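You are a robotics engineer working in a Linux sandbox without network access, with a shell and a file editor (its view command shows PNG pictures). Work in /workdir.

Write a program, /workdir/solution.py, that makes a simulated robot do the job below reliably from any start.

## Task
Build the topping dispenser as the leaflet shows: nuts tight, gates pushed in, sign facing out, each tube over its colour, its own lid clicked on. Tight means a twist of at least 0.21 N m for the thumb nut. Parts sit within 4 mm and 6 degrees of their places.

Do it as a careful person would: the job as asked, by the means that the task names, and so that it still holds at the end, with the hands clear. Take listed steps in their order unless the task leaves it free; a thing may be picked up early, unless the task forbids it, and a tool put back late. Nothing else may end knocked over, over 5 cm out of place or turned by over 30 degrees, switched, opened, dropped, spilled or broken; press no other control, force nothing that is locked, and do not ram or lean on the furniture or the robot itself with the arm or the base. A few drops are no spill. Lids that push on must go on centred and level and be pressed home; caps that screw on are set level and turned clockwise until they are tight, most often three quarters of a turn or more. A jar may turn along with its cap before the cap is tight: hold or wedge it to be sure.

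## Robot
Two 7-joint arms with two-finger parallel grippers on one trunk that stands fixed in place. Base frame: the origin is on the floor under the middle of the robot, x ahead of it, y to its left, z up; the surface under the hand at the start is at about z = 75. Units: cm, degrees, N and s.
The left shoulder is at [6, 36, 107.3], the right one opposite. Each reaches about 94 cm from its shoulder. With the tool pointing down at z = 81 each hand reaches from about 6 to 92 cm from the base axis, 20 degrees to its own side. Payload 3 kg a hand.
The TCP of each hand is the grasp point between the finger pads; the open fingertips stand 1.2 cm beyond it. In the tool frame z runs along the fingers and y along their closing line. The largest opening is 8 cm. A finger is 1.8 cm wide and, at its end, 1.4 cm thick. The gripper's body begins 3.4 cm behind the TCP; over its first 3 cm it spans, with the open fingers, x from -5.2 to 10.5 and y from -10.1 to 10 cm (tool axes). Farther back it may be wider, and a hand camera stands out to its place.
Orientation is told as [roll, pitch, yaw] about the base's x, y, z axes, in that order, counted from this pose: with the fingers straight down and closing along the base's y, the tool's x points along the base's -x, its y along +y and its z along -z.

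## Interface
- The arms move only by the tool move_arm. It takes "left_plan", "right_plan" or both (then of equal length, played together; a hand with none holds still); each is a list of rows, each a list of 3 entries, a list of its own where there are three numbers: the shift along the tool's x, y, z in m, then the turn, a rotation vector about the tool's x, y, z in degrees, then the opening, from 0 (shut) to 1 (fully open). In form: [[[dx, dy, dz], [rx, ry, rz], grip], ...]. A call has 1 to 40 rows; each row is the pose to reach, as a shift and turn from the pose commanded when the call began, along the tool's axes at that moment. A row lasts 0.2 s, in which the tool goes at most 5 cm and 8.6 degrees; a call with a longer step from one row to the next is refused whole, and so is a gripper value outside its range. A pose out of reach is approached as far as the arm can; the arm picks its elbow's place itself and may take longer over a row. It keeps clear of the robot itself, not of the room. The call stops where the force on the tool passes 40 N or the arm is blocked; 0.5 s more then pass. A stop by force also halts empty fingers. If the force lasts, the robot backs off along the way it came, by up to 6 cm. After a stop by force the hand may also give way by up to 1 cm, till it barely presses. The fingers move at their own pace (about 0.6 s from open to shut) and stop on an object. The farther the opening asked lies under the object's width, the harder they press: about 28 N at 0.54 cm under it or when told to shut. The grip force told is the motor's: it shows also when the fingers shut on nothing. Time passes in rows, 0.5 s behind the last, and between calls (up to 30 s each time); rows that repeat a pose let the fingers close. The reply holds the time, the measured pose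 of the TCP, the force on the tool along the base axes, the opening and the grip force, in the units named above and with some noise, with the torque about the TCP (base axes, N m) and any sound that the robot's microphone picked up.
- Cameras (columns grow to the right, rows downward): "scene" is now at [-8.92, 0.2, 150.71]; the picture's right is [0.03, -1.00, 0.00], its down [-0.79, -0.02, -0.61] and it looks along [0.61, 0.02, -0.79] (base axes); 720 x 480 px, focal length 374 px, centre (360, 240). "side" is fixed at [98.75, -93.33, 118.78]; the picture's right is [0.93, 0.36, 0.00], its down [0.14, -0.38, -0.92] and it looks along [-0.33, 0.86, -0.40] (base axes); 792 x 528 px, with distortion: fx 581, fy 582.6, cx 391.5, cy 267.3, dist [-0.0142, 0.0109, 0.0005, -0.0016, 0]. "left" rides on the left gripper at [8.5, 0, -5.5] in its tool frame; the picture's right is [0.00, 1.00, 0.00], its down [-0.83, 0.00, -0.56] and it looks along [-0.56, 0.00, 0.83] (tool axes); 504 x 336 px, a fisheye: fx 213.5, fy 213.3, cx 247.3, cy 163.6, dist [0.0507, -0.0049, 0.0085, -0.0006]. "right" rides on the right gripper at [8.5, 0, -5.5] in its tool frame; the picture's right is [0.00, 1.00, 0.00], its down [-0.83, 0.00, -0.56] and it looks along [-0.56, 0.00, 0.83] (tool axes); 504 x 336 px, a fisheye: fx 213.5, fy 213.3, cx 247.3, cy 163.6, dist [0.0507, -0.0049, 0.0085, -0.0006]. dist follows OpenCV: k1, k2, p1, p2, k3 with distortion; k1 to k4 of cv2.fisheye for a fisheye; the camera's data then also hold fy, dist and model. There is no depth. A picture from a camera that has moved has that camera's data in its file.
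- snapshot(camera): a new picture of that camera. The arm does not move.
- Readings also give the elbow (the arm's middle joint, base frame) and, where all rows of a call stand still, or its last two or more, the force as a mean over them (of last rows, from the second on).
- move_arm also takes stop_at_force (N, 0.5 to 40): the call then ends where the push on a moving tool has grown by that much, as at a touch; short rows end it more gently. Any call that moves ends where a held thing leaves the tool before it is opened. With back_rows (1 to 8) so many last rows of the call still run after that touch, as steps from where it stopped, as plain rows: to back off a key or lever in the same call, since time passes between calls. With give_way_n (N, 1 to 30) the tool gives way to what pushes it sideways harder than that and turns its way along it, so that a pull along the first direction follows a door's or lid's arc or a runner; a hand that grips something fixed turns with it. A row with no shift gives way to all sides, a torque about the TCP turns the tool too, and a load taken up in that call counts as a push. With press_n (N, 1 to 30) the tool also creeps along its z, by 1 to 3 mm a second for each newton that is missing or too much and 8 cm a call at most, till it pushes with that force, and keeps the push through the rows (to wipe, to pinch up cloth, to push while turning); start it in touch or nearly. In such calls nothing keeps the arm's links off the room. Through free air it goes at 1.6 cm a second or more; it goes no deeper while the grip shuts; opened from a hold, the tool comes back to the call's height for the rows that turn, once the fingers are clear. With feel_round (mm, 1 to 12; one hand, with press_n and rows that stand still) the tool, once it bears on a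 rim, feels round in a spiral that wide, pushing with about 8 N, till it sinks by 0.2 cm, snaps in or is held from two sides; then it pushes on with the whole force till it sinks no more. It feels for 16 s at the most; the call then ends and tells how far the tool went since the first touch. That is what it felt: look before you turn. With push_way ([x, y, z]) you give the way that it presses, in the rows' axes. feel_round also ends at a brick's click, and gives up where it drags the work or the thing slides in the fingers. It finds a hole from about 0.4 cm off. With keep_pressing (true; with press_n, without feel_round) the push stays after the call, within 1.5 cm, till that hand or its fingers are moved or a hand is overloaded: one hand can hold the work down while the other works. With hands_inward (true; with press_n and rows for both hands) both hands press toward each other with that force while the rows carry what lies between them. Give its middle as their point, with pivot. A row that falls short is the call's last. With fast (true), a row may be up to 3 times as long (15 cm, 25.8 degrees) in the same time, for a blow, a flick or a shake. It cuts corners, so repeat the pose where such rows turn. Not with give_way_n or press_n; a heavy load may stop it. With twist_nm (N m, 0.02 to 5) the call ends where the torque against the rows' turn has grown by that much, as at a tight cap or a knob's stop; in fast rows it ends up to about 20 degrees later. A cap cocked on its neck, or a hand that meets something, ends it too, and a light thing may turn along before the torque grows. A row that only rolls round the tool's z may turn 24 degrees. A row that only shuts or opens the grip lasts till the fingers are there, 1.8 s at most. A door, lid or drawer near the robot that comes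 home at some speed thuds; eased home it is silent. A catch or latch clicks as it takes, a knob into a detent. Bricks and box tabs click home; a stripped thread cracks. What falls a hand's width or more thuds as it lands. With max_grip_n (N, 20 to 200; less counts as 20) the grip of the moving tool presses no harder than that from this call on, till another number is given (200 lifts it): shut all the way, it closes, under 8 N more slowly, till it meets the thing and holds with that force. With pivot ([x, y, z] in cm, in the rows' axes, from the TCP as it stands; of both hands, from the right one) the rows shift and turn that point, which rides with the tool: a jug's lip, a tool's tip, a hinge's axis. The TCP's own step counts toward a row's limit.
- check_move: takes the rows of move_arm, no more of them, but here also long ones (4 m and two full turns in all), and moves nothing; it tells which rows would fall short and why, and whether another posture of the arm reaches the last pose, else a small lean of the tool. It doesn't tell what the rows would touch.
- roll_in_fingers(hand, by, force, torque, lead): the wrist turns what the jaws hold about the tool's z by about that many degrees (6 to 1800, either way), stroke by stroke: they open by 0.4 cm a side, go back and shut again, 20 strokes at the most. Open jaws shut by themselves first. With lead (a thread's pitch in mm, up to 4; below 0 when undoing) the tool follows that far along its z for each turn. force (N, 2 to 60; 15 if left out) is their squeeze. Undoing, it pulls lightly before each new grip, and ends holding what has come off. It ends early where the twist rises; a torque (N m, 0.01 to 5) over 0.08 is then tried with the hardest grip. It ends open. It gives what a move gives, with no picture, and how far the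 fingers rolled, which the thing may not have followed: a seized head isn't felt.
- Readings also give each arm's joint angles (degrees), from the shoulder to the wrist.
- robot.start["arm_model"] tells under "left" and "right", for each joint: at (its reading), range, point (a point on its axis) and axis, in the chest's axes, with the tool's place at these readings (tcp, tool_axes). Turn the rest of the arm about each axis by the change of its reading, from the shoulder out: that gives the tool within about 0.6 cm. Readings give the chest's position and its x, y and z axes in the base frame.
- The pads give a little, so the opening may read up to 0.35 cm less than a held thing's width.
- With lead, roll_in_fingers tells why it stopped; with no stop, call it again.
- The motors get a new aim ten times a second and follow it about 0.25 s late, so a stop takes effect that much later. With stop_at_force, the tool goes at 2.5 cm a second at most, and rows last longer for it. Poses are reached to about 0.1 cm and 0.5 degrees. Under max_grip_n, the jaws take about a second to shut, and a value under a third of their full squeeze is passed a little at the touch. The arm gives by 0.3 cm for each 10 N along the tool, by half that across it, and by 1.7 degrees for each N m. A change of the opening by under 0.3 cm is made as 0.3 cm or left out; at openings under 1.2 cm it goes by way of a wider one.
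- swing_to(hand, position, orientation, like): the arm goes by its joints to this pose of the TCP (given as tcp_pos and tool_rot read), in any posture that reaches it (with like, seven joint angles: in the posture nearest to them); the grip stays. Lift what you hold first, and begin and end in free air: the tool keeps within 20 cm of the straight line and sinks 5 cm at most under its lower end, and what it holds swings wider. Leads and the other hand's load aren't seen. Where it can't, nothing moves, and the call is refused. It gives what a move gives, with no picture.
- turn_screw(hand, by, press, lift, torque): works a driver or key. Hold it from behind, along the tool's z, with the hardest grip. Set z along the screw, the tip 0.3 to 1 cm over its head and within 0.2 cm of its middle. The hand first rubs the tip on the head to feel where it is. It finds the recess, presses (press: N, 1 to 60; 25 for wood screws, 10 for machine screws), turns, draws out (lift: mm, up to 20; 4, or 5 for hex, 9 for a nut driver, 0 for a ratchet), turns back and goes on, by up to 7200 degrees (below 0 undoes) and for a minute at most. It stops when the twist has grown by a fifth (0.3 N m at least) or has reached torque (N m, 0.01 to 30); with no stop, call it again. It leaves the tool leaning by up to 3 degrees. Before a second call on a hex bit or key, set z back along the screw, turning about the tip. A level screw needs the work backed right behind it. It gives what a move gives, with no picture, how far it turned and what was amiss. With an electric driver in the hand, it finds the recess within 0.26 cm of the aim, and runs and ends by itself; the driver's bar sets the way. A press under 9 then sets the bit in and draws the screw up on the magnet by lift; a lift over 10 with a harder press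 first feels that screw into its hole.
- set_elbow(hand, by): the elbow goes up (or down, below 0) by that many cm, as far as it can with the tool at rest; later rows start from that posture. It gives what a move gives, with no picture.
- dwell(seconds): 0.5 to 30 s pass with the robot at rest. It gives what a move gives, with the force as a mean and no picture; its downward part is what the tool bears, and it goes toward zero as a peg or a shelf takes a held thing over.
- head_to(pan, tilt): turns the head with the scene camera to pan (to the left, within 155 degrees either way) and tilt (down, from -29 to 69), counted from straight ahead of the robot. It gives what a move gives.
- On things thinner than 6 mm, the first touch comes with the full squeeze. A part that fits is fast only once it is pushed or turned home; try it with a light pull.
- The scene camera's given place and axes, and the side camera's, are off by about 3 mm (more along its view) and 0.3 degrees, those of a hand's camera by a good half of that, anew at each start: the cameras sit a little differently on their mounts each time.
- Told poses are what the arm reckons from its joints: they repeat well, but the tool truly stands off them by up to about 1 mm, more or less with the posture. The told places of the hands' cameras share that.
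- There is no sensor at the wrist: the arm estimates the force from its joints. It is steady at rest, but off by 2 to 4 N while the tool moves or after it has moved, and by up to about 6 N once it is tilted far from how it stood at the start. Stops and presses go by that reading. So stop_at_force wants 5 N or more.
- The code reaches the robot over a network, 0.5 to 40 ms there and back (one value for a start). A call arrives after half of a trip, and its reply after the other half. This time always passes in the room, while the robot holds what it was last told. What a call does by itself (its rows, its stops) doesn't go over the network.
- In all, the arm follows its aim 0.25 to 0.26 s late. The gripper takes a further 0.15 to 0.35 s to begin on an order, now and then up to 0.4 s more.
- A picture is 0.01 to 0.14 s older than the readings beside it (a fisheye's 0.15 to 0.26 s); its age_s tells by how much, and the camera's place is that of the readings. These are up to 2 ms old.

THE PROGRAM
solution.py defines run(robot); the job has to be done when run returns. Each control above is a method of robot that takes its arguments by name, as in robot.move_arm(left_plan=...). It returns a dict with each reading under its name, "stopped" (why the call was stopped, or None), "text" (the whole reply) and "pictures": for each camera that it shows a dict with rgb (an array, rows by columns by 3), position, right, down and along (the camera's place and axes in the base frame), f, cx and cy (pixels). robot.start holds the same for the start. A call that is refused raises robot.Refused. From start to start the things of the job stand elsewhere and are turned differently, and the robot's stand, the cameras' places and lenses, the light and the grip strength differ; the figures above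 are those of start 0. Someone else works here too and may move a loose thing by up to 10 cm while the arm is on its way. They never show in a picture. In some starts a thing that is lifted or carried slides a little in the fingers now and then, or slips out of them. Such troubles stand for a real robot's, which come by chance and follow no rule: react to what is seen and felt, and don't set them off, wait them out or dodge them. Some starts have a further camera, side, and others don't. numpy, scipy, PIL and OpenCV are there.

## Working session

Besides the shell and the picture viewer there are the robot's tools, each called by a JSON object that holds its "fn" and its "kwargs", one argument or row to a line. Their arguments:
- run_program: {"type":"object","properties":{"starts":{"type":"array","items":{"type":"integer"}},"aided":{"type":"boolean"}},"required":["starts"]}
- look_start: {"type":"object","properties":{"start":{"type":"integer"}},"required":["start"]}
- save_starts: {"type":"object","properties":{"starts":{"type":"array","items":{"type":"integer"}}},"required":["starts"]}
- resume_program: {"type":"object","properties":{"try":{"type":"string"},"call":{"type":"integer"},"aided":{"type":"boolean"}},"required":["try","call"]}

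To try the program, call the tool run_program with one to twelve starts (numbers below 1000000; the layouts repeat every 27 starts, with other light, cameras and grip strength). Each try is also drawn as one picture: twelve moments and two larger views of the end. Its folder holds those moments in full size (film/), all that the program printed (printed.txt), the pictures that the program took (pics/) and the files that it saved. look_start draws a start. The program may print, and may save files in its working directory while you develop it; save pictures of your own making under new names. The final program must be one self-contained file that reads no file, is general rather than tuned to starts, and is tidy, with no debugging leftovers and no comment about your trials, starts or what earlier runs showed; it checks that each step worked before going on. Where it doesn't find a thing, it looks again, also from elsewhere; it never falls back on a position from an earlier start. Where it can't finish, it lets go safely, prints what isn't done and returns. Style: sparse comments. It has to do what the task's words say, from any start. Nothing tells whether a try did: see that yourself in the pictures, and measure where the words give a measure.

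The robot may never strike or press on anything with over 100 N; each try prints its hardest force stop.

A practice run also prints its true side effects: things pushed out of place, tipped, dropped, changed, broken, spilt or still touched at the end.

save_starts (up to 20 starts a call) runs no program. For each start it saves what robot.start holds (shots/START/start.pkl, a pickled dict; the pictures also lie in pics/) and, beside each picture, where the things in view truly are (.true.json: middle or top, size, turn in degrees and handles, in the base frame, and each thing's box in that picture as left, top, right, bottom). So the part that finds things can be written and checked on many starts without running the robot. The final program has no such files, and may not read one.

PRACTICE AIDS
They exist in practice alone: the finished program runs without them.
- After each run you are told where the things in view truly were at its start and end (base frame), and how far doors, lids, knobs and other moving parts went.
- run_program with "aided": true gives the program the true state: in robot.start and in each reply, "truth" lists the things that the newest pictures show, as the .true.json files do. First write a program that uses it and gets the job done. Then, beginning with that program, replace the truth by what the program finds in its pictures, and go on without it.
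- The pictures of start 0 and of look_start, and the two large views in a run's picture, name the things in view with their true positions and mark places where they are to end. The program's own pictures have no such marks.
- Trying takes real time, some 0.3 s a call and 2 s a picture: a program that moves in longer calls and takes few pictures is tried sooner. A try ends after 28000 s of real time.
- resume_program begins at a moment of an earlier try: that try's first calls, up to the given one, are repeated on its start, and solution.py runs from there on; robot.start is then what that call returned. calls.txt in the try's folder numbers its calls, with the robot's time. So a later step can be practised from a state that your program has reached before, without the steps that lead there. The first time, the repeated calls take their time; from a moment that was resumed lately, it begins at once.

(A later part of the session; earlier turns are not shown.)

```bash
cd /workdir && cat src/90_run.py src/20_parts.py
```

```text
# ---------------------------------------------------------------- the leaflet's steps

ATTEMPTS = 3


class Builder(Worker):
    def __init__(self, robot):
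        super().__init__(robot)
        self.fitted, self.holder_home = {}, None

    def survey(self):
        tour = self.tour()
        for hand, views in tour.items():
            align_with_fingertips(views)
            hand.mount = inverse(views[0].tool) @ views[0].pose
            hand.grey = np.median([view.grey for view in views], axis=0)
            for view in views:
                view.grey = hand.grey
        views = sum(tour.values(), [])
        bench = Bench(views)
        bench.things += bench.search(LARGE + SMALL, views, bench.things)
        self.bench = self.rig.bench = bench
        self.planner = Planner(self.rig)
        holder = bench.the(HOLDER)
        bench.things.append(Thing(SIGN, holder.pose @ IN_HOLDER, parent=holder))
        for hand, own in tour.items():
            own += self.look_round(hand, bench.the(STAND).centre + (0, 10 * hand.side, 0))
        views = sum(tour.values(), [])
        for thing in bench.every(*LARGE, *SMALL):
            self.refit(thing, views)
        calibrate(list(tour.values()), bench.things)
        for hand, own in tour.items():
            log("mount", difference(np.eye(4), inverse(hand.mount) @ inverse(own[0].tool) @ own[0].pose), len(own))  #DEV
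            hand.mount = inverse(own[0].tool) @ own[0].pose
        tubes = sorted(bench.every(TUBE), key=lambda tube: pinkness(tube, views, bench.things))
        for tube, flavour in zip(tubes, ("green", "brown", "pink")):
            tube.flavour = flavour

    def draw_post(self, side, course, goal):
        """Slides the stand over the table by one of its posts."""
        rig, stand = self.rig, self.bench.the(STAND)
        for _ in range(3):
            poses = course(stand.pose, side, goal)
            if np.linalg.norm(post_of(poses[-1], side) - post_of(stand.pose, side)) < 0.5:
                return
            hand, path = self.planner.post_grip(poses, side)
            if not hand or self.planner.in_the_way(poses, 0.5):
                return
            rig.make_ready(hand)
            rig.travel(hand, raised(path[0], 9), FULLY_OPEN)
            if self.confirm(stand, hand):
                rig.set_jaws(hand, 4)
                if rig.move(hand, path[0], 0.5, stop_at_force=8) and apart(hand.pose, path[0])[0] > 0.5:
                    raise Trouble("the fingers met something beside the post")
                rig.set_jaws(hand, 0)
                log("  draw", course.__name__, hand.name, P(stand.pose), P(poses[-1]), hand.gap)  #DEV
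                if abs(hand.gap - POST_WIDTH) < 0.5:
                    rig.play({hand: path + path[-1:]})
                    self.bench.relocate(stand, poses[-1])
                rig.set_jaws(hand, 4)
                rig.move(hand, raised(hand.pose, 6), 1)
                return self.measure_stand(hand)

    def place_stand(self):
        """Brings the stand to where both hands will reach its front, clearing its way first."""
        stand, planner = self.bench.the(STAND), self.planner
        for _ in range(5):
            if planner.stand_slack(stand.pose) > 0.8 and planner.roomy(stand.pose, 0.5):
                return
            side, goal, poses, blocking = planner.stand_move()
            log(" stand", P(stand.pose), side, P(goal), [thing.kind.name for thing in blocking])  #DEV
            for thing in blocking:
                self.clear_away(thing, [Thing(STAND, pose) for pose in poses[::-3]])
            self.draw_post(side, towed, goal)
            self.draw_post(-side, swung, goal)
        raise Trouble("the stand doesn't come within reach")

    def read_sign(self, sign, holder):
        """Measures where the sign stands and which way it faces."""
        views = self.look_round(self.nearer_hand(sign.centre), sign.centre)
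        if not self.refit(holder, views):
            self.find_again(holder)
        blockers = self.bench.blockers(sign)
        labels = [colourfulness(holder.pose @ turn(z=yaw) @ IN_HOLDER, views, blockers) for yaw in (0, 180)]
        log("  labels", labels)  #DEV
        if labels[1] > labels[0]:
            self.bench.relocate(holder, holder.pose @ turn(z=180))

    def clamp_sign(self, sign, stand):
        """Takes the sign between both hands, as one hand round it would not fit under the bridge."""
        rig, wide = self.rig, self.planner.sign_team(stand.pose, 1)
        for hand in rig.hands:
            rig.park(hand)
        for hand in rig.hands:
            rig.travel(hand, raised(sign.pose @ wide[hand], 4), FULLY_OPEN)
        if not self.refit(sign, [rig.look(hand) for hand in rig.hands], FIXED):
            raise Trouble("the sign isn't where it was")
        if rig.carry(wide, between(raised(sign.pose, 4), sign.pose, 0.4, 5), stop_at_force=8):
            raise Trouble("the fingers met something beside the sign")
        slack = self.squeeze(wide, sign)
        for wider in (0.5, 0.2, 0, -0.1, -0.2):
            team = self.planner.sign_team(stand.pose, wider)
            rig.carry(team, [sign.pose] * 3)
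            log("  squeeze", wider, self.squeeze(team, sign) - slack, [hand.gap for hand in team])  #DEV
            if wider <= 0 and self.squeeze(team, sign) - slack > 6:
                return team
        rig.carry(wide, [sign.pose] * 2)
        raise Trouble("the sign isn't between the fingers")

    def squeeze(self, team, sign):
        return np.mean([np.sign(offset[0, 3]) * hand.reading("contact_force") @ sign.pose[:3, 0]
                        for hand, offset in team.items()])

    def lower_sign(self, team, sign, goal):
        """Carries the sign to a slot and tries round its mouth till it goes in."""
        rig = self.rig
        path = rig.route(team, raised(sign.pose, 2), raised(goal, 3), sign)
        if path is None:
            return False
        rig.carry(team, between(sign.pose, raised(sign.pose, 2), 0.4, 5) + path)
        sign.pose = path[-1]  #DEV
        [rig.look(hand) for hand in team]  #DEV
        for x, y, yaw in sorted(itertools.product((0, 1, -1), repeat=3), key=np.count_nonzero):
            aim = goal @ shift(0.14 * x, 0.14 * y) @ turn(z=0.7 * yaw)
            rig.carry(team, [raised(aim, 1.6)] * 3)
            rig.carry(team, between(raised(aim, 1.6), aim, 0.12, 5), stop_at_force=5)
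            short = max(hand.pose[2, 3] - (aim @ offset)[2, 3] for hand, offset in team.items())
            sign.pose = raised(aim, short)
            log("  sign", x, y, yaw, short, self.squeeze(team, sign), [hand.reading("contact_force") for hand in team])  #DEV
            if short < 0.4:
                return True
        return False

    def fit_sign(self):
        rig, planner = self.rig, self.planner
        sign, holder, stand = map(self.bench.the, (SIGN, HOLDER, STAND))
        self.measure_stand(*rig.hands)
        self.read_sign(sign, holder)
        if not planner.sign_in_reach(sign, sign.pose, 0.4):
            self.holder_home = holder.pose if self.holder_home is None else self.holder_home
            self.relay(holder, lambda: planner.holder_move(holder, sign))
            self.read_sign(sign, holder)
        team = self.clamp_sign(sign, stand)
        fitted = self.lower_sign(team, sign, stand.pose @ IN_CLIPS)
        if not fitted:
            self.lower_sign(team, sign, holder.pose @ IN_HOLDER)
        wide = planner.sign_team(stand.pose, 1)
        rig.carry(wide, [sign.pose] * 3 + between(sign.pose, sign.pose @ shift(0, -0.5, 5), 0.7, 5))
        views = [rig.look(hand) for hand in team]
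        if not fitted:
            raise Trouble("the sign doesn't go into its clips")
        sign.pose, sign.parent = stand.pose @ IN_CLIPS, stand
        seen = examine(SIGN, sign.pose, views, self.bench.others(sign), ASKEW, reach=15, starts=100)
        log("  seated", difference(sign.pose, seen.pose), seen.score)  #DEV

    def return_holder(self):
        holder, planner = self.bench.the(HOLDER), self.planner
        if self.holder_home is not None:
            self.relay(holder, lambda: planner.grasp(planner.site(holder), planner.site(holder, self.holder_home)))

    def fit(self, kind, place, parent, offset, depth, **options):
        parent = self.bench.the(STAND) if parent is STAND else self.fitted[parent]
        loose = [thing for thing in self.bench.every(kind)
                 if not thing.parent and thing.flavour in (None, FLAVOURS[place + 1])]
        self.fitted[kind, place] = self.install(loose, Seat(parent, shift(*offset), depth, **options))

    def steps(self):
        def step(kind, *arguments, **options):
            return kind.name, partial(self.fit, kind, *arguments, **options)

        yield "finding the parts", self.survey
        yield "stand", self.place_stand
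        yield step(TRAY, 0, STAND, (0, ROW_Y, BASE_TOP), 0.4)
        for k in COLUMNS:
            yield step(CUP, k, (TRAY, 0), (k * PITCH, 0, TRAY_FLOOR), 0.5)
        yield step(BRIDGE, 0, STAND, (0, ROW_Y, POST_TOP), 2.3)
        for k in SIDES:
            yield step(NUT, k, (BRIDGE, 0), (k * POST_X, 0, 1.2), 1.1, stiff=1.1)
            yield "tightening it", lambda k=k: self.tighten(self.fitted[NUT, k])
        for k in COLUMNS:
            yield step(VALVE, k, (BRIDGE, 0), (k * PITCH, 0, -1), 2.2)
        for k in COLUMNS:
            yield step(GATE, k, (VALVE, k), (0, -0.65, 2.72), 5.03, axis=(0, 1, 0))
        for k in COLUMNS:
            yield step(TUBE, k, (VALVE, k), (0, 0, 4.04), 1.46)
        for k, lid in zip(COLUMNS, LIDS):
            yield step(lid, 0, (TUBE, k), (0, 0, 8.1), 1.1, stiff=0.6)
            yield "clicking it on", lambda lid=lid: self.click(self.fitted[lid, 0])
        yield "sign", self.fit_sign
        yield "putting the sign's holder back", self.return_holder

    def persist(self, step):
        for hand in self.rig.hands:
            hand.failures.clear()
        for attempt in range(ATTEMPTS):
            try:
                if attempt and self.bench:
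                    self.recover()
                return step()
            except Trouble as trouble:
                log("TROUBLE", trouble)  #DEV
                if attempt == ATTEMPTS - 1:
                    raise

    def withdraw(self):
        for hand in self.rig.hands:
            with contextlib.suppress(Trouble):
                if hand.load:
                    self.put_down(hand, self.planner.parking(hand))
                self.rig.park(hand)

    def build(self):
        steps = list(self.steps())
        for number, (name, step) in enumerate(steps):
            if skip(self, name): continue  #DEV
            try:
                self.persist(step)
            except Trouble as trouble:
                print(f"Stopped, because {trouble}. Not done: {', '.join(name for name, _ in steps[number:])}.")
                break
        if self.bench:
            self.withdraw()


def run(robot):
    Builder(robot).build()


# ---------------------------------------------------------------- the kit

SIDES = (-1, 1)
COLUMNS = (-1, 0, 1)
PITCH = 7.6
ROW_Y = 0.7
POST_X = 14.0
CLIP_Y = -4.9
BASE_TOP = 1.6
POST_TOP = 9.4
TRAY_FLOOR = 0.4
BRIDGE_TOP = POST_TOP + 1.2
FLAVOURS = ("brown", "pink", "green")


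@dataclass(frozen=True)
class Grip:
    """Where the TCP goes on a part, how wide the part is there, and the hand's turns about the part's z."""
    centre: tuple
    width: float
    yaws: tuple = (0,)
    cost: float = 0.0
    play: float = 1.6


@dataclass(eq=False)
class Kind:
    name: str
    shape: Shape
    period: int = 360  # of its symmetry about z, 0 if it is round
    grips: tuple = ()
    tipped: tuple = ()  # other ways to lie than upright
    rights_itself: tuple = ()  # tilts from which it drops back upright
    leads: tuple = ((0, 0, 0),)  # the points that enter its seat first
    twins: tuple = ()  # turns after which it looks nearly the same

    @cached_property
    def symmetries(self):
        return [turn(z=yaw) for yaw in range(0, 360, self.period or 15)]

    def resting(self, rotation):
        return shift(z=-apply(rotation, self.shape.skin)[:, 2].min()) @ rotation


@dataclass(eq=False)
class Thing:
    kind: Kind
    pose: np.ndarray
    score: float = 1.0
    flavour: str = None
    parent: "Thing" = None

    @property
    def centre(self):
        return apply(self.pose, self.kind.shape.centre)

    def distance(self, points):
        return self.kind.shape.distance(apply(inverse(self.pose), points))

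    def surface(self, count=10000):
        return apply(self.pose, thinned(self.kind.shape.skin, count))


def span(half, middle=0.0):
    return middle - half, middle + half


def stand_shape():
    rib, clip = (BASE_TOP, BASE_TOP + 0.4), (BASE_TOP, 2.8)
    solids = [Box(span(15.74), span(6.03), (0, 1.43), "black")]
    for side in SIDES:
        solids += [Round((BASE_TOP, POST_TOP), 0.9, at=(side * POST_X, ROW_Y)),
                   Round((POST_TOP, 11.65), 0.37, at=(side * POST_X, ROW_Y)),
                   Box(span(6.05), span(0.14, ROW_Y + side * 4.05), rib),
                   Box(span(0.14, side * 11.85), span(2.5, ROW_Y), rib),
                   Box(span(0.15, side * 9.25), span(0.62, CLIP_Y), clip)]
        solids += [Box(span(0.84, side * 8.26), span(0.16, CLIP_Y + cheek * 0.46), clip) for cheek in SIDES]
    return Shape(solids)


def tray_shape():
    solids = [Box(span(11.2), span(3.4), (0, 0.28), "grey", drawn=False)]
    solids += [Round((0.28, 0.72), 2.94, bore=2.67, at=(k * PITCH, 0)) for k in COLUMNS]
    for side, (half, z) in itertools.product(SIDES, ((3.42, (0.2, 0.7)), (3.55, (0.7, 1.2)), (3.66, (1.2, 1.6)))):
        solids += [Box(span(7.8 + half), span(0.05, side * half), z, drawn=False),
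                   Box(span(0.05, side * (7.8 + half)), span(half), z, drawn=False)]
    return Shape(solids, [rectangle(7.8 + half, half, z, 0.3) for half, z in ((3.77, 1.6), (3.58, 1.6), (3.32, 0.28))])


def bridge_shape():
    ribs = [Box(span(0.125, k * PITCH + side * 2.645), span(2.2), (1.2, 1.6), drawn=False)
            for k in COLUMNS for side in SIDES]
    holes = [(k * PITCH, 0, 1.15, -9) for k in COLUMNS] + [(side * POST_X, 0, 0.45, -9) for side in SIDES]
    return Shape([Box(span(15.7), span(2.8), (0, 1.2), "wood", holes=holes)] + ribs)


def valve_shape():
    return Shape([Round((0, 2.2), 1.06), Box(span(2.4), span(2.5), (2.2, 2.66), "grey"),
                  *[Box((side * 1.59, side * 2.4), span(2.5), (2.66, 3.52)) for side in SIDES],
                  Box(span(2.4), span(2.5), (3.52, 4.04), "grey"), Round((4.04, 5.5), 2.06, bore=1.6)], step=0.2)


def sign_shape():
    labels = [Box(span(2.8, 6 * k), (-0.23, -0.2), (1.4, 2.5), colour, drawn=False)
              for k, colour in enumerate(FLAVOURS, -1)]
    return Shape([Box(span(9), span(0.2), (0, 2.6))] + labels, step=0.2)


def cup_shape():
    return Shape([Round((0, 0.33), 2.45), Round((0.33, 3.15), 2.45, "grey", bore=2.16)], step=0.2)


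def gate_shape():
    return Shape([Box(span(1.39), (-1.85, 2.88), (0, 0.7), "orange"),
                  Box(span(1.39), (2.88, 3.19), (0.17, 0.53), drawn=False),
                  Box(span(1.36), (-3.18, -1.85), (0, 2.53), "orange")],
                 [segment((-1.39, 3.19, z), (1.39, 3.19, z), 0.2) for z in (0.17, 0.53)], step=0.2)


def tube_shape():
    return Shape([Round((0, 1.85), 1.48, "filled"), Round((1.85, 3.05), (1.48, 2.48), "filled"),
                  Round((3.05, 7.5), 2.48, "filled"), Round((7.5, 9.2), 2.48)], step=0.2)


def holder_shape():
    rails = [Box(span(6), (side * 0.35, side * 0.94), (0.56, 1.56), "wood") for side in SIDES]
    return Shape([Box(span(6), span(2.2), (0, 0.56), "wood")] + rails)


def axial_grips(width, *heights, yaws=(0,)):
    return tuple(Grip((0, 0, z), width, yaws, 0.3 * k) for k, z in enumerate(heights))


ON_SIDE, UPSIDE_DOWN = turn(x=90), turn(x=180)
ACROSS = (90, 270)
STAND = Kind("stand", stand_shape())
TRAY = Kind("crumb tray", tray_shape(), 180,
            tuple(Grip((x, 3.6, z), 0.3, (0, 180), z + abs(x)) for x in (0, -4, 4, -8, 8) for z in (1.95, 2.15)))
BRIDGE = Kind("bridge", bridge_shape(), 180,
              axial_grips(5.6, 1.4, 1.7) + tuple(Grip((x, 0, z), 5.54, ACROSS, z + x / 4, 0.66)
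                                                for x in (0, PITCH) for z in (2.46, 2.6, 2.7)),
              leads=((-POST_X, 0, 0), (POST_X, 0, 0)))
CUP = Kind("cup", cup_shape(), 0, axial_grips(4.9, 2.95, 3.25, 2.0, 1.3), (ON_SIDE, UPSIDE_DOWN), (15, 30))
NUT = Kind("thumb nut", Shape([Round((0.4, 1.77), 1.46, "black", bore=0.39), Round((0, 0.4), 0.9)], step=0.2), 0,
           axial_grips(2.95, 1.6, 1.95), (ON_SIDE,), (15, 30))
VALVE = Kind("valve body", valve_shape(), 180,
             axial_grips(4.1, 5.45, 5.75, yaws=range(0, 180, 15))
             + (Grip((0, 0, 3.7), 4.8, (90,), -3), Grip((0, 0, 3.7), 5.0, cost=-3)),
             tuple(turn(*axis) for tilt in (56, 90, 103) for axis in ((tilt, 0), (0, tilt))) + (UPSIDE_DOWN,),
             twins=(turn(z=90),))
GATE = Kind("slide gate", gate_shape(), 360,
            (Grip((0, -2.9, 2.0), 2.8, ACROSS), Grip((0, -2.5, 1.9), 2.8, ACROSS, 0.3),
             Grip((0, -3.4, 2.0), 2.8, ACROSS, 1.5), Grip((0, -2.52, 2.4), 1.35, (0, 180), 0.5)),
            (turn(y=90), turn(y=-90), turn(x=90), turn(x=-160)), (15, 30), ((-1.4, 3.2, 0), (1.4, 3.2, 0)))
TUBE = Kind("tube", tube_shape(), 0, axial_grips(5.0, 7.4, 8.4, 6.0, 4.6), (ON_SIDE,))
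LIDS = [Kind(f"{colour} lid", Shape([Round((0, 1.37), 2.79, colour)], step=0.2), 0,
             axial_grips(5.6, 1.4, 1.7), (ON_SIDE,), (15, 30)) for colour in FLAVOURS]
SIGN = Kind("sign", sign_shape(), 360, (Grip((0, 0, 2.6), 0.4, (0, 180)),), (turn(x=90), turn(x=-90)))
HOLDER = Kind("sign holder", holder_shape(), 360, (Grip((0, 0, 1.95), 1.9, (0, 180)), Grip((0, 0, 2.2), 1.9, (0, 180), 0.5)))
IN_HOLDER = shift(z=0.6)
RACK_FLOOR = 0.65
RACK_HOLES = [(8.2 * k, y, radius, RACK_FLOOR) for k in COLUMNS for y, radius in ((4, 1.64), (-4, 1.25))]
RACK = Kind("rack", Shape([Box(span(11.5), span(7), (0, 2.75), "wood", holes=RACK_HOLES)]))
LEAFLET = Kind("leaflet", Shape([Box(span(21), (0, 0.1), (0.5, 30.5), "grey")],
                                [segment((x, 0, 1.3), (x, 0, 27.4), 0.6) for x in (-10.1, 0, 10.1)]
                                + [segment((-20, 0, z), (20, 0, z), 0.6) for z in (10, 18.7, 27.4)], step=0.6))
LEAFLET_LEAN = turn(x=-30)
EASEL_FOOT = Kind("easel", Shape([Box(span(21), (0, 18.5), (0, 0.5))], step=1))
TABLE_HALF = np.array([40.5, 60.0])
TABLE = Kind("table", Shape([Box(*map(span, TABLE_HALF), (-0.1, 0), "grey")], step=1.5), 180)
ELBOW_ROOM = Kind("room for a hand", Shape([Round((-5, 10), 11)], step=3))
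WALL = Kind("wall", Shape([Box(span(150), (0, 40), (0, 100))], step=10))
```

```bash
cd /workdir && cat src/50_arm.py src/45_bench.py
```

```text
# ---------------------------------------------------------------- arms

FINGERS_DOWN = np.diag([-1.0, 1.0, -1.0, 1.0])
UPPER_ARM, FOREARM, FOREARM_KINK = 32.66, 39.28, np.radians(12.1)
WRIST_OFFSET, FLANGE_TO_TCP = 8.8, 21.0
FOREARM_BALLS = np.array([(0, 0, 5.7), (0, 4, 5.7), (0, 8, 6), (5, 9, 4.8), (10, 8, 4.6), (15, 6.5, 5), (19, 3.5, 6.2),
                          (23, 0, 6.5), (29, 0, 6.5)])  # back from the wrist, toward the side link, radius
ARM_BALLS = 18
JOINT_MARGINS = (8, 8, 8, 2, 8, 8, 6)
RISES = np.array([0, 3, 6, 10, 15, 21, 28])
FULLY_OPEN, FINGERTIP = 8.0, 1.2
GENTLE, FIRM = 20, 200
PICTURE_AGE = 0.4


def pointing_down(position, yaw=0.0, pitch=0.0, roll=0.0):
    return shift(*position) @ turn(z=yaw) @ turn(y=pitch) @ turn(x=roll) @ FINGERS_DOWN


def lean_of(tool):
    return 180 - tilt_of(tool)


def balls(points, radius):
    return np.column_stack([points, np.full(len(points), radius)])


@lru_cache(maxsize=None)
def hand_balls(gap):
    """The hand and the last link as balls (x, y, z, radius) in the tool frame."""
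    body = [Box(span(2.2), span(10), (-5, -3.5)), Box(span(2.9), span(10), (-10.5, -5.5)),
            Box((-5.1, -3), span(1.5), (-7.7, -4.1)), Box((7.5, 10.4), span(1.4), (-8, -4.7)),
            Box((3, 8), span(1), (-10, -7.5))]
    parts = [balls(solid.skin(1.0), 0.3) for solid in body]
    for side in SIDES:
        for thickness, z in ((1.4, (-0.9, 1.2)), (1.9, (-1.9, -1.3)), (2.5, (-3.4, -2.2))):
            parts.append(balls(Box(span(0.9), (side * gap / 2, side * (gap / 2 + thickness)), z).skin(0.5), 0))
    parts += [balls([(0, 0, z) for z in (-13, -17, -21, -25)], 5), balls([(-5, 5 * side, -12.6) for side in SIDES], 2.5)]
    return np.vstack(parts)


def coarse(own):
    """Fewer and larger balls for an arm."""
    return np.vstack([own[:-ARM_BALLS:7] + (0, 0, 0, 0.5), own[-ARM_BALLS:]])


def over_table(own):
    return (own[:, 2] - own[:, 3]).min() - TABLE_Z


class Hand:
    """One arm: its readings, what it holds and where it can go."""

    def __init__(self, rig, name):
        self.rig, self.name = rig, name
        self.side = 1 if name == "left" else -1
        self.shoulder = np.array(rig.reply["chest position"]) + (6, 36 * self.side, 0)
        self.opening = FULLY_OPEN
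        picture, told = rig.reply["pictures"][name], np.eye(4)
        told[:3] = np.column_stack([picture[key] for key in ("right", "down", "along", "position")])
        self.mount = inverse(self.pose) @ told
        self.grey = self.load = self.hold = self.grip = None
        self.failures, self.alone = [], {self: np.eye(4)}
        self.model = {key: np.array(value, float) for key, value in rig.robot.start["arm_model"][name].items()}

    def reading(self, key):
        return np.array(self.rig.reply[f"{self.name}_{key}"], float)

    @property
    def pose(self):
        roll, pitch, yaw = self.reading("tool_rot")
        return pointing_down(self.reading("tcp_pos"), yaw, pitch, roll)

    @property
    def gap(self):
        return float(self.reading("finger_gap"))

    @property
    def rest(self):
        outward = self.side * self.rig.bench.table.pose[1, 3] + TABLE_HALF[1] - 16
        return pointing_down((46, self.side * np.clip(outward, 37, 50), 112))

    def posture(self, pose):
        """The joint angles with the elbow up, the slack to their limits, and the elbow, wrist and forearm axis."""
        along = pose[:3, 2]
        flange = pose[:3, 3] - FLANGE_TO_TCP * along
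        crank = unit((flange - self.shoulder) * (1, 1, 0))
        for _ in range(3):
            offset = flange - WRIST_OFFSET * crank - self.shoulder
            reach, out = np.linalg.norm(offset), unit(offset * (1, 1, 0))
            corner = np.arccos(np.clip((FOREARM ** 2 + reach ** 2 - UPPER_ARM ** 2) / (2 * FOREARM * reach), -1, 1))
            dip = corner - np.arcsin(offset[2] / reach)
            bend = np.arctan2(-along[2], along @ out) - dip - FOREARM_KINK
            slope = dip + FOREARM_KINK + min(bend - 0.2, 0)
            forearm = np.cos(slope) * out - np.sin(slope) * UP
            crank = unit(forearm - along * (forearm @ along))
        wrist = self.shoulder + offset
        elbow = wrist + FOREARM * (np.sin(dip) * UP - np.cos(dip) * out)
        left = np.array([-out[1], out[0], 0])
        lift = np.degrees(np.arctan2((elbow - self.shoulder) @ out, elbow[2] - self.shoulder[2])) - 14.6
        twist = np.degrees(np.arctan2(along @ left, -along @ (np.sin(slope) * out + np.cos(slope) * UP)))
        roll = np.degrees(np.arctan2(-crank @ pose[:3, 1], -crank @ pose[:3, 0]))
        joints = [-self.side * np.degrees(np.arctan2(out[1], out[0])), lift, 0, 90 + np.degrees(slope) - lift,
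                  -self.side * twist, np.degrees(np.arccos(forearm @ along)), wrapped(self.side * roll + 45) - 45]
        slack = min(71.7 - reach, reach - 23.5, (np.degrees(bend) - 10) / 3, (80 - abs(twist)) / 5,
                    (140 - joints[5]) / 3, (154 - abs(joints[6] + 45)) / 4)
        return joints, slack, (elbow, wrist, forearm)

    def slack(self, pose):
        return self.posture(pose)[1]

    def chain(self, joints):
        """The tool's pose, and a point and the axis of each joint."""
        frame, points, axes = shift(*self.rig.reply["chest position"]), [], []
        for point, axis, angle in zip(self.model["point"], self.model["axis"], joints - self.model["at"]):
            points.append(apply(frame, point))
            axes.append(frame[:3, :3] @ axis)
            frame = frame @ shift(*point) @ turn(*axis * angle) @ shift(*-point)
        tool = shift(*self.model["tcp"])
        tool[:3, :3] = self.model["tool_axes"].T
        return frame @ tool, np.array(points), np.array(axes)

    def follow(self, path):
        """The arm's places along a path as the robot's least joint motion leads it, or None near a limit.

        At a joint's limit the robot would throw its elbow aside.
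        """
        joints, arms = self.reading("joint angles"), []
        if max(apart(self.pose, path[0])) > 10:
            joints = np.array(self.posture(path[0])[0])
        low, high = self.model["range"].T
        margins = np.minimum(JOINT_MARGINS, np.minimum(joints - low, high - joints) - 1.5).clip(-0.5)
        for pose in path:
            for _ in range(2 if arms else 6):
                tool, points, axes = self.chain(joints)
                jacobian = np.vstack([np.radians(np.cross(axes, tool[:3, 3] - points)).T, axes.T])
                joints = joints + jacobian.T @ np.linalg.solve(jacobian @ jacobian.T + 1e-4 * np.eye(6),
                                                               difference(tool, pose))
            if (np.minimum(joints - low, high - joints) < margins).any():
                return None
            arms.append((points[3], points[4], axes[4] * np.sign(axes[4] @ (points[4] - points[3]))))
        return arms

    def balls(self, pose, gap, arm=None):
        elbow, wrist, forearm = arm or self.posture(pose)[2]
        aside = self.side * unit(np.cross(pose[:3, 2], forearm))
        link = np.column_stack([wrist + FOREARM_BALLS[:, :2] @ [-forearm, aside], FOREARM_BALLS[:, 2]])
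        hand = hand_balls(round(gap, 1)).copy()
        hand[:, :3] = apply(pose, hand[:, :3])
        return np.vstack([hand, link, balls(elbow + np.outer((-5, 0, 5), unit(np.cross(wrist - elbow, forearm))), 7.3)])


class Rig:
    """The robot: its plain moves, its pictures and its ways round the things on the bench."""

    def __init__(self, robot):
        self.robot, self.reply = robot, dict(robot.start)
        self.hands = [Hand(self, "left"), Hand(self, "right")]
        self.bench, self.lost = None, []

    def other(self, hand):
        return self.hands[hand is self.hands[0]]

    def call(self, control, **arguments):
        try:
            reply = getattr(self.robot, control)(**arguments)
        except self.robot.Refused as refusal:
            raise Trouble(f"{control} was refused: {refusal}") from None
        self.reply.update(reply)
        for hand in self.hands:
            if hand.load:
                self.bench.relocate(hand.load, hand.pose @ hand.hold)
        return reply

    def plans(self, paths):
        length, plans = max(map(len, paths.values())), {}
        for hand, path in paths.items():
            back = inverse(hand.pose)
            steps = [back @ path[min(k, len(path) - 1)] for k in range(length)]
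            plans[f"{hand.name}_plan"] = [[(step[:3, 3] / 100).tolist(), rotvec(step).tolist(),
                                           float(np.clip(hand.opening / FULLY_OPEN, 0, 1))] for step in steps]
        return plans

    def safe(self, hand, path, room):
        """Whether a path keeps the joints off their limits and the arm off the tall things."""
        arms = hand.follow(path)
        if not arms or not self.bench:
            return bool(arms)
        rooms = [self.rooms(hand.balls(pose, 0, arm)[-ARM_BALLS:], self.bench.tall).min() for pose, arm in zip(path, arms)]
        return min(rooms) > min(room, rooms[0] - 0.2)

    def play(self, paths, **options):
        """Runs the hands along their paths. Tells whether a touch that was asked for has ended the move."""
        if not all(self.safe(hand, [hand.pose] + path, -0.4) for hand, path in paths.items()):
            raise Trouble("a move wouldn't be safe for the arm")
        for first in range(0, max(map(len, paths.values())), 40):
            part = {hand: path[first:first + 40] or [hand.pose] for hand, path in paths.items()}
            reply = self.call("move_arm", **self.plans(part), **options)
            stopped = reply["stopped"]
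            for hand in paths:
                if hand.load and (hand.gap < 0.35 * hand.grip.width or "left the tool" in (stopped or "")):
                    self.lost.append(hand.load)
                    hand.load = None
                    raise Trouble(f"the {self.lost[-1].kind.name} has slipped")
            if "out of reach" in reply["text"]:
                raise Trouble("a pose was out of reach")
            if stopped and not options:
                raise Trouble(f"a move was stopped: {stopped}")
            if stopped:
                return True
        return False

    def move(self, hand, goal, step=2.5, **options):
        return self.play({hand: between(hand.pose, goal, step, 7)}, **options)

    def settle_at(self, hand, goal, points=((0, 0, 0),), way=UP):
        """Moves to a pose, and again till some points in the tool frame are on their lines along the way."""
        for tolerance in (0.05, 0.05, 0.06, 0.07, 0.08, 0.1):
            self.move(hand, goal)
            error = np.linalg.norm(np.cross(apply(hand.pose, points) - apply(goal, points), way), axis=1).max()
            if error < tolerance:
                break
        if tolerance > 0.07: log("   settle", tolerance, error)  #DEV

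    def set_jaws(self, hand, opening, squeeze=FIRM):
        hand.opening = min(opening, FULLY_OPEN)
        self.play({hand: [hand.pose] * 3}, max_grip_n=squeeze)

    def carry(self, team, path, **options):
        return self.play({hand: [pose @ offset for pose in path] for hand, offset in team.items()}, **options)

    def look(self, hand):
        time.sleep(PICTURE_AGE)
        picture = self.call("snapshot", camera=hand.name)["pictures"][hand.name]
        view = View(picture, hand.pose, hand.mount, hand.gap, hand.grey)
        view.carried = [(hand.load.kind.shape, hand.load.pose)] if hand.load else []
        return view

    def rooms(self, own, things):
        """The distances of some balls, up to 3 cm, from each thing. Those of the fingers count threefold."""
        rooms = np.full(len(things), 3.0)
        for k, thing in enumerate(things):
            offsets = own[:, :3] - thing.centre
            near = own[np.einsum("ij,ij->i", offsets, offsets) < (thing.kind.shape.radius + own[:, 3] + 3) ** 2]
            if len(near):
                rooms[k] = ((thing.distance(near[:, :3]) - near[:, 3]) * np.where(near[:, 3], 1, 3)).min(initial=3)
        return rooms

    def arms_apart(self, poses):
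        first, second = [coarse(coarse(hand.balls(poses.get(hand, hand.pose), FULLY_OPEN))) for hand in self.hands]
        return (np.linalg.norm(first[:, None, :3] - second[:, :3], axis=2) - first[:, 3:] - second[:, 3]).min()

    def route(self, team, start, goal, load=None, hold=np.eye(4)):
        """A frame's way up, across and down that keeps clear of everything, or None.

        The team tells where each tool is in that frame, and the hold where the load is.
        """
        carried = [load, *self.bench.riders(load)] if load else []
        things = [self.bench.wall, *self.bench.others(*carried)]
        cargo = np.vstack([np.zeros((0, 3))] + [apply(hold @ inverse(load.pose), thing.surface(300)) for thing in carried])

        def room(pose, arms):
            tools = {hand: pose @ offset for hand, offset in team.items()}
            own = [hand.balls(tools[hand], max(hand.gap, hand.opening), arm) for hand, arm in zip(team, arms)]
            return min(*self.rooms(np.vstack(own + [balls(apply(pose, cargo), 0.01)]), things), self.arms_apart(tools))

        def slack(pose):
            return min(hand.slack(pose @ offset) for hand, offset in team.items())

        def rise(pose, height):
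            way = between(pose, raised(pose, max(height - pose[2, 3], 0)), 2.6 * pace, 7)
            return list(itertools.takewhile(lambda each: slack(each) > least_slack + 0.1, [pose] + way))

        lowest = TABLE_Z + (2 + max(pose[2, 3] - apply(pose, cargo)[:, 2].min() for pose in (start, goal)) if load else 12)
        least_slack, pace = min(0, slack(start) - 0.2, slack(goal) - 0.2), 1 / len(team)
        home = np.mean([hand.shoulder[:2] for hand in team], axis=0) * 0.6 + (56, 0)
        for detour, height, long_way in itertools.product((0, 0.4, 1), lowest + RISES, (0, 1)):
            up, down = rise(start, height), rise(goal, height)[::-1]
            across = between(up[-1], down[0], (2.8 if detour else 3.8) * pace, 7.5 * pace, long_way)
            if detour:
                bulge = ((*home, height) - across[len(across) // 2][:3, 3]) * (detour, detour, 1)
                across += [across[-1]] * int(np.linalg.norm(bulge) * 2 - len(across))
                across = [shift(*bulge * np.sin(np.pi * k / len(across))) @ pose for k, pose in enumerate(across, 1)]
            up, down = up[1:], down[1:]
            path = [start] + up + across + down
            if all(slack(pose) > least_slack for pose in path):
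                arms = [hand.follow([pose @ offset for pose in path]) for hand, offset in team.items()]
                if all(arms):
                    states = list(zip(path, zip(*arms)))
                    first, top, over, last = [room(*states[k]) for k in (0, len(up), -len(down) - 1, -1)]
                    needs = ([min(0.2, first - 0.3)] * len(up) + [np.clip(min(top, over) - 0.3, 0.2, 1.2)] * len(across)
                             + [np.clip(last - 0.3, 0, 0.2)] * len(down))
                    if all(room(*state) > need for state, need in zip(states[1:], needs)):
                        return path[1:]
        return None

    def travel(self, hand, goal, opening=None):
        path = self.route(hand.alone, hand.pose, goal, hand.load, hand.hold)
        if path is None:
            raise Trouble(f"the {hand.name} hand has no free way")
        self.play({hand: path + [goal]})
        if opening not in (None, hand.opening):
            self.set_jaws(hand, opening)

    def park(self, hand):
        if max(apart(hand.pose, hand.rest)) > 3:
            self.travel(hand, hand.rest)
        if np.abs(hand.reading("joint angles") - hand.posture(hand.rest)[0]).max() > 15:
            self.straighten(hand, hand.rest[:3, 3])

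    def straighten(self, hand, position):
        """Points the tool straight down in free air, with the elbow up."""
        self.call("swing_to", hand=hand.name, position=position.tolist(), orientation=[0, 0, 0],
                  like=[float(angle) for angle in hand.posture(pointing_down(position))[0]])

    def make_ready(self, hand):
        """Gets the other arm out of the way, and straightens this one if its elbow has wandered."""
        self.park(self.other(hand))
        if abs(hand.reading("joint angles")[2]) > 25:
            self.park(hand)


LARGE = (STAND, RACK, BRIDGE, HOLDER, TRAY)
SMALL = (*LIDS, *(TUBE, GATE, CUP, VALVE) * 3, NUT, NUT)
SURE, SEEN, POSSIBLE, FAINT = 0.42, 0.3, 0.22, 0.15


class Bench:
    """What stands where on the table."""

    def __init__(self, views):
        sweep = Sweep(views, (15, -95), (118, 95))
        self.table = Thing(TABLE, sweep.proposals(TABLE, np.eye(4), 1, yaws=(-20, 20))[0][1])
        rim = apply(self.table.pose, TABLE.shape.skin)[:, :2]
        self.area = rim.min(0) - 2, rim.max(0) + 2
        sweep = Sweep(views, *self.area)
        leaflet = max(candidates(LEAFLET, [LEAFLET_LEAN], sweep, [], self.table, 8), key=lambda thing: thing.score)
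        ends = [self.table.pose @ turn(z=yaw) @ shift(y=TABLE_HALF[1]) for yaw in (0, 180)]
        self.things = [leaflet, Thing(EASEL_FOOT, leaflet.pose @ inverse(LEAFLET_LEAN))]
        self.wall = Thing(WALL, min(ends, key=lambda end: self.clutter(end, views)))

    def clutter(self, end, views):
        """How much is to be seen beyond an end of the table. A wall shows nothing."""
        x, z = np.meshgrid(spread(-38, 38, 0.5), spread(11, 20, 3))
        points = apply(end, np.dstack([x, 0 * x, z]))
        changes = []
        for view in views:
            pixels = view.project(points)
            seen = view.covers(pixels, 8) & view.unhidden(points.reshape(-1, 3), self.blockers()).reshape(x.shape)
            seen = cv2.erode(seen.astype(np.uint8), np.ones((1, 9), np.uint8)) > 0
            changes.extend(np.abs(np.diff(view.tones(pixels).mean(2)))[seen[:, 1:]] > 0.08)
        return np.mean(changes)

    @property
    def tall(self):
        return [self.wall, self.the(LEAFLET)]

    def blockers(self, *ignored):
        return [(thing.kind.shape, thing.pose) for thing in self.others(*ignored)]

    def others(self, *ignored):
        return [thing for thing in self.things if thing not in ignored]

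    def every(self, *kinds):
        return [thing for thing in self.things if thing.kind in kinds]

    def the(self, kind):
        return self.every(kind)[0]

    def riders(self, thing):
        direct = [other for other in self.things if other.parent is thing]
        return direct + [rider for other in direct for rider in self.riders(other)]

    def relocate(self, thing, pose):
        change = pose @ inverse(thing.pose)
        for rider in self.riders(thing):
            rider.pose = change @ rider.pose
        thing.pose = pose

    def search(self, wanted, views, known, area=None):
        """Looks for the wanted kinds (with repeats) between the known things. Returns what it found."""
        area, wanted, count, known = area or self.area, list(wanted), len(known), list(known)

        def gather(kinds, sweep, tipped=False):
            return [thing for kind in dict.fromkeys(kinds) for thing in candidates(
                kind, [np.eye(4), *map(kind.resting, kind.tipped * tipped)], sweep, known, self.table,
                2 + 2 * wanted.count(kind))]

        sweep = Sweep(views, *area, [thing for thing in known if thing.kind not in (RACK, HOLDER)])
        for kind in [kind for kind in LARGE if kind in wanted]:
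            accept(gather([kind], sweep), wanted, known, POSSIBLE)
        racked = [thing for rack in known if rack.kind is RACK for thing in in_rack(set(wanted), rack, sweep, known)]
        for tipped, least in ((False, SURE), (True, POSSIBLE)):
            if wanted:
                sweep = Sweep(views, *area, known)
                accept(racked + gather(wanted, sweep, tipped), wanted, known, least)
        for thing in known[count:]:
            sunk = thing.surface()[:, 2].min() - TABLE_Z
            thing.pose = raised(thing.pose, (RACK_FLOOR if thing in racked else 0) - sunk)
        return known[count:]

    def free_spots(self, thing, near, reserved=()):
        """Places on the table for a thing, first the roomy ones that lie near the given points."""
        marks = [spread(6 - half, half - 6, 3) for half in TABLE_HALF]
        points = apply(self.table.pose, list(itertools.product(*marks, [0])))
        room = np.min([other.distance(points + 0.3 * UP) for other in [self.wall, *self.others(thing), *reserved]], 0)
        room -= min(thing.kind.shape.radius, 5)
        cost = np.maximum(6 - room, 0) ** 2 + sum(np.linalg.norm(points - point, axis=1) for point in near) / 3
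        return [points[k] for k in np.argsort(cost) if room[k] > 0.5]
```

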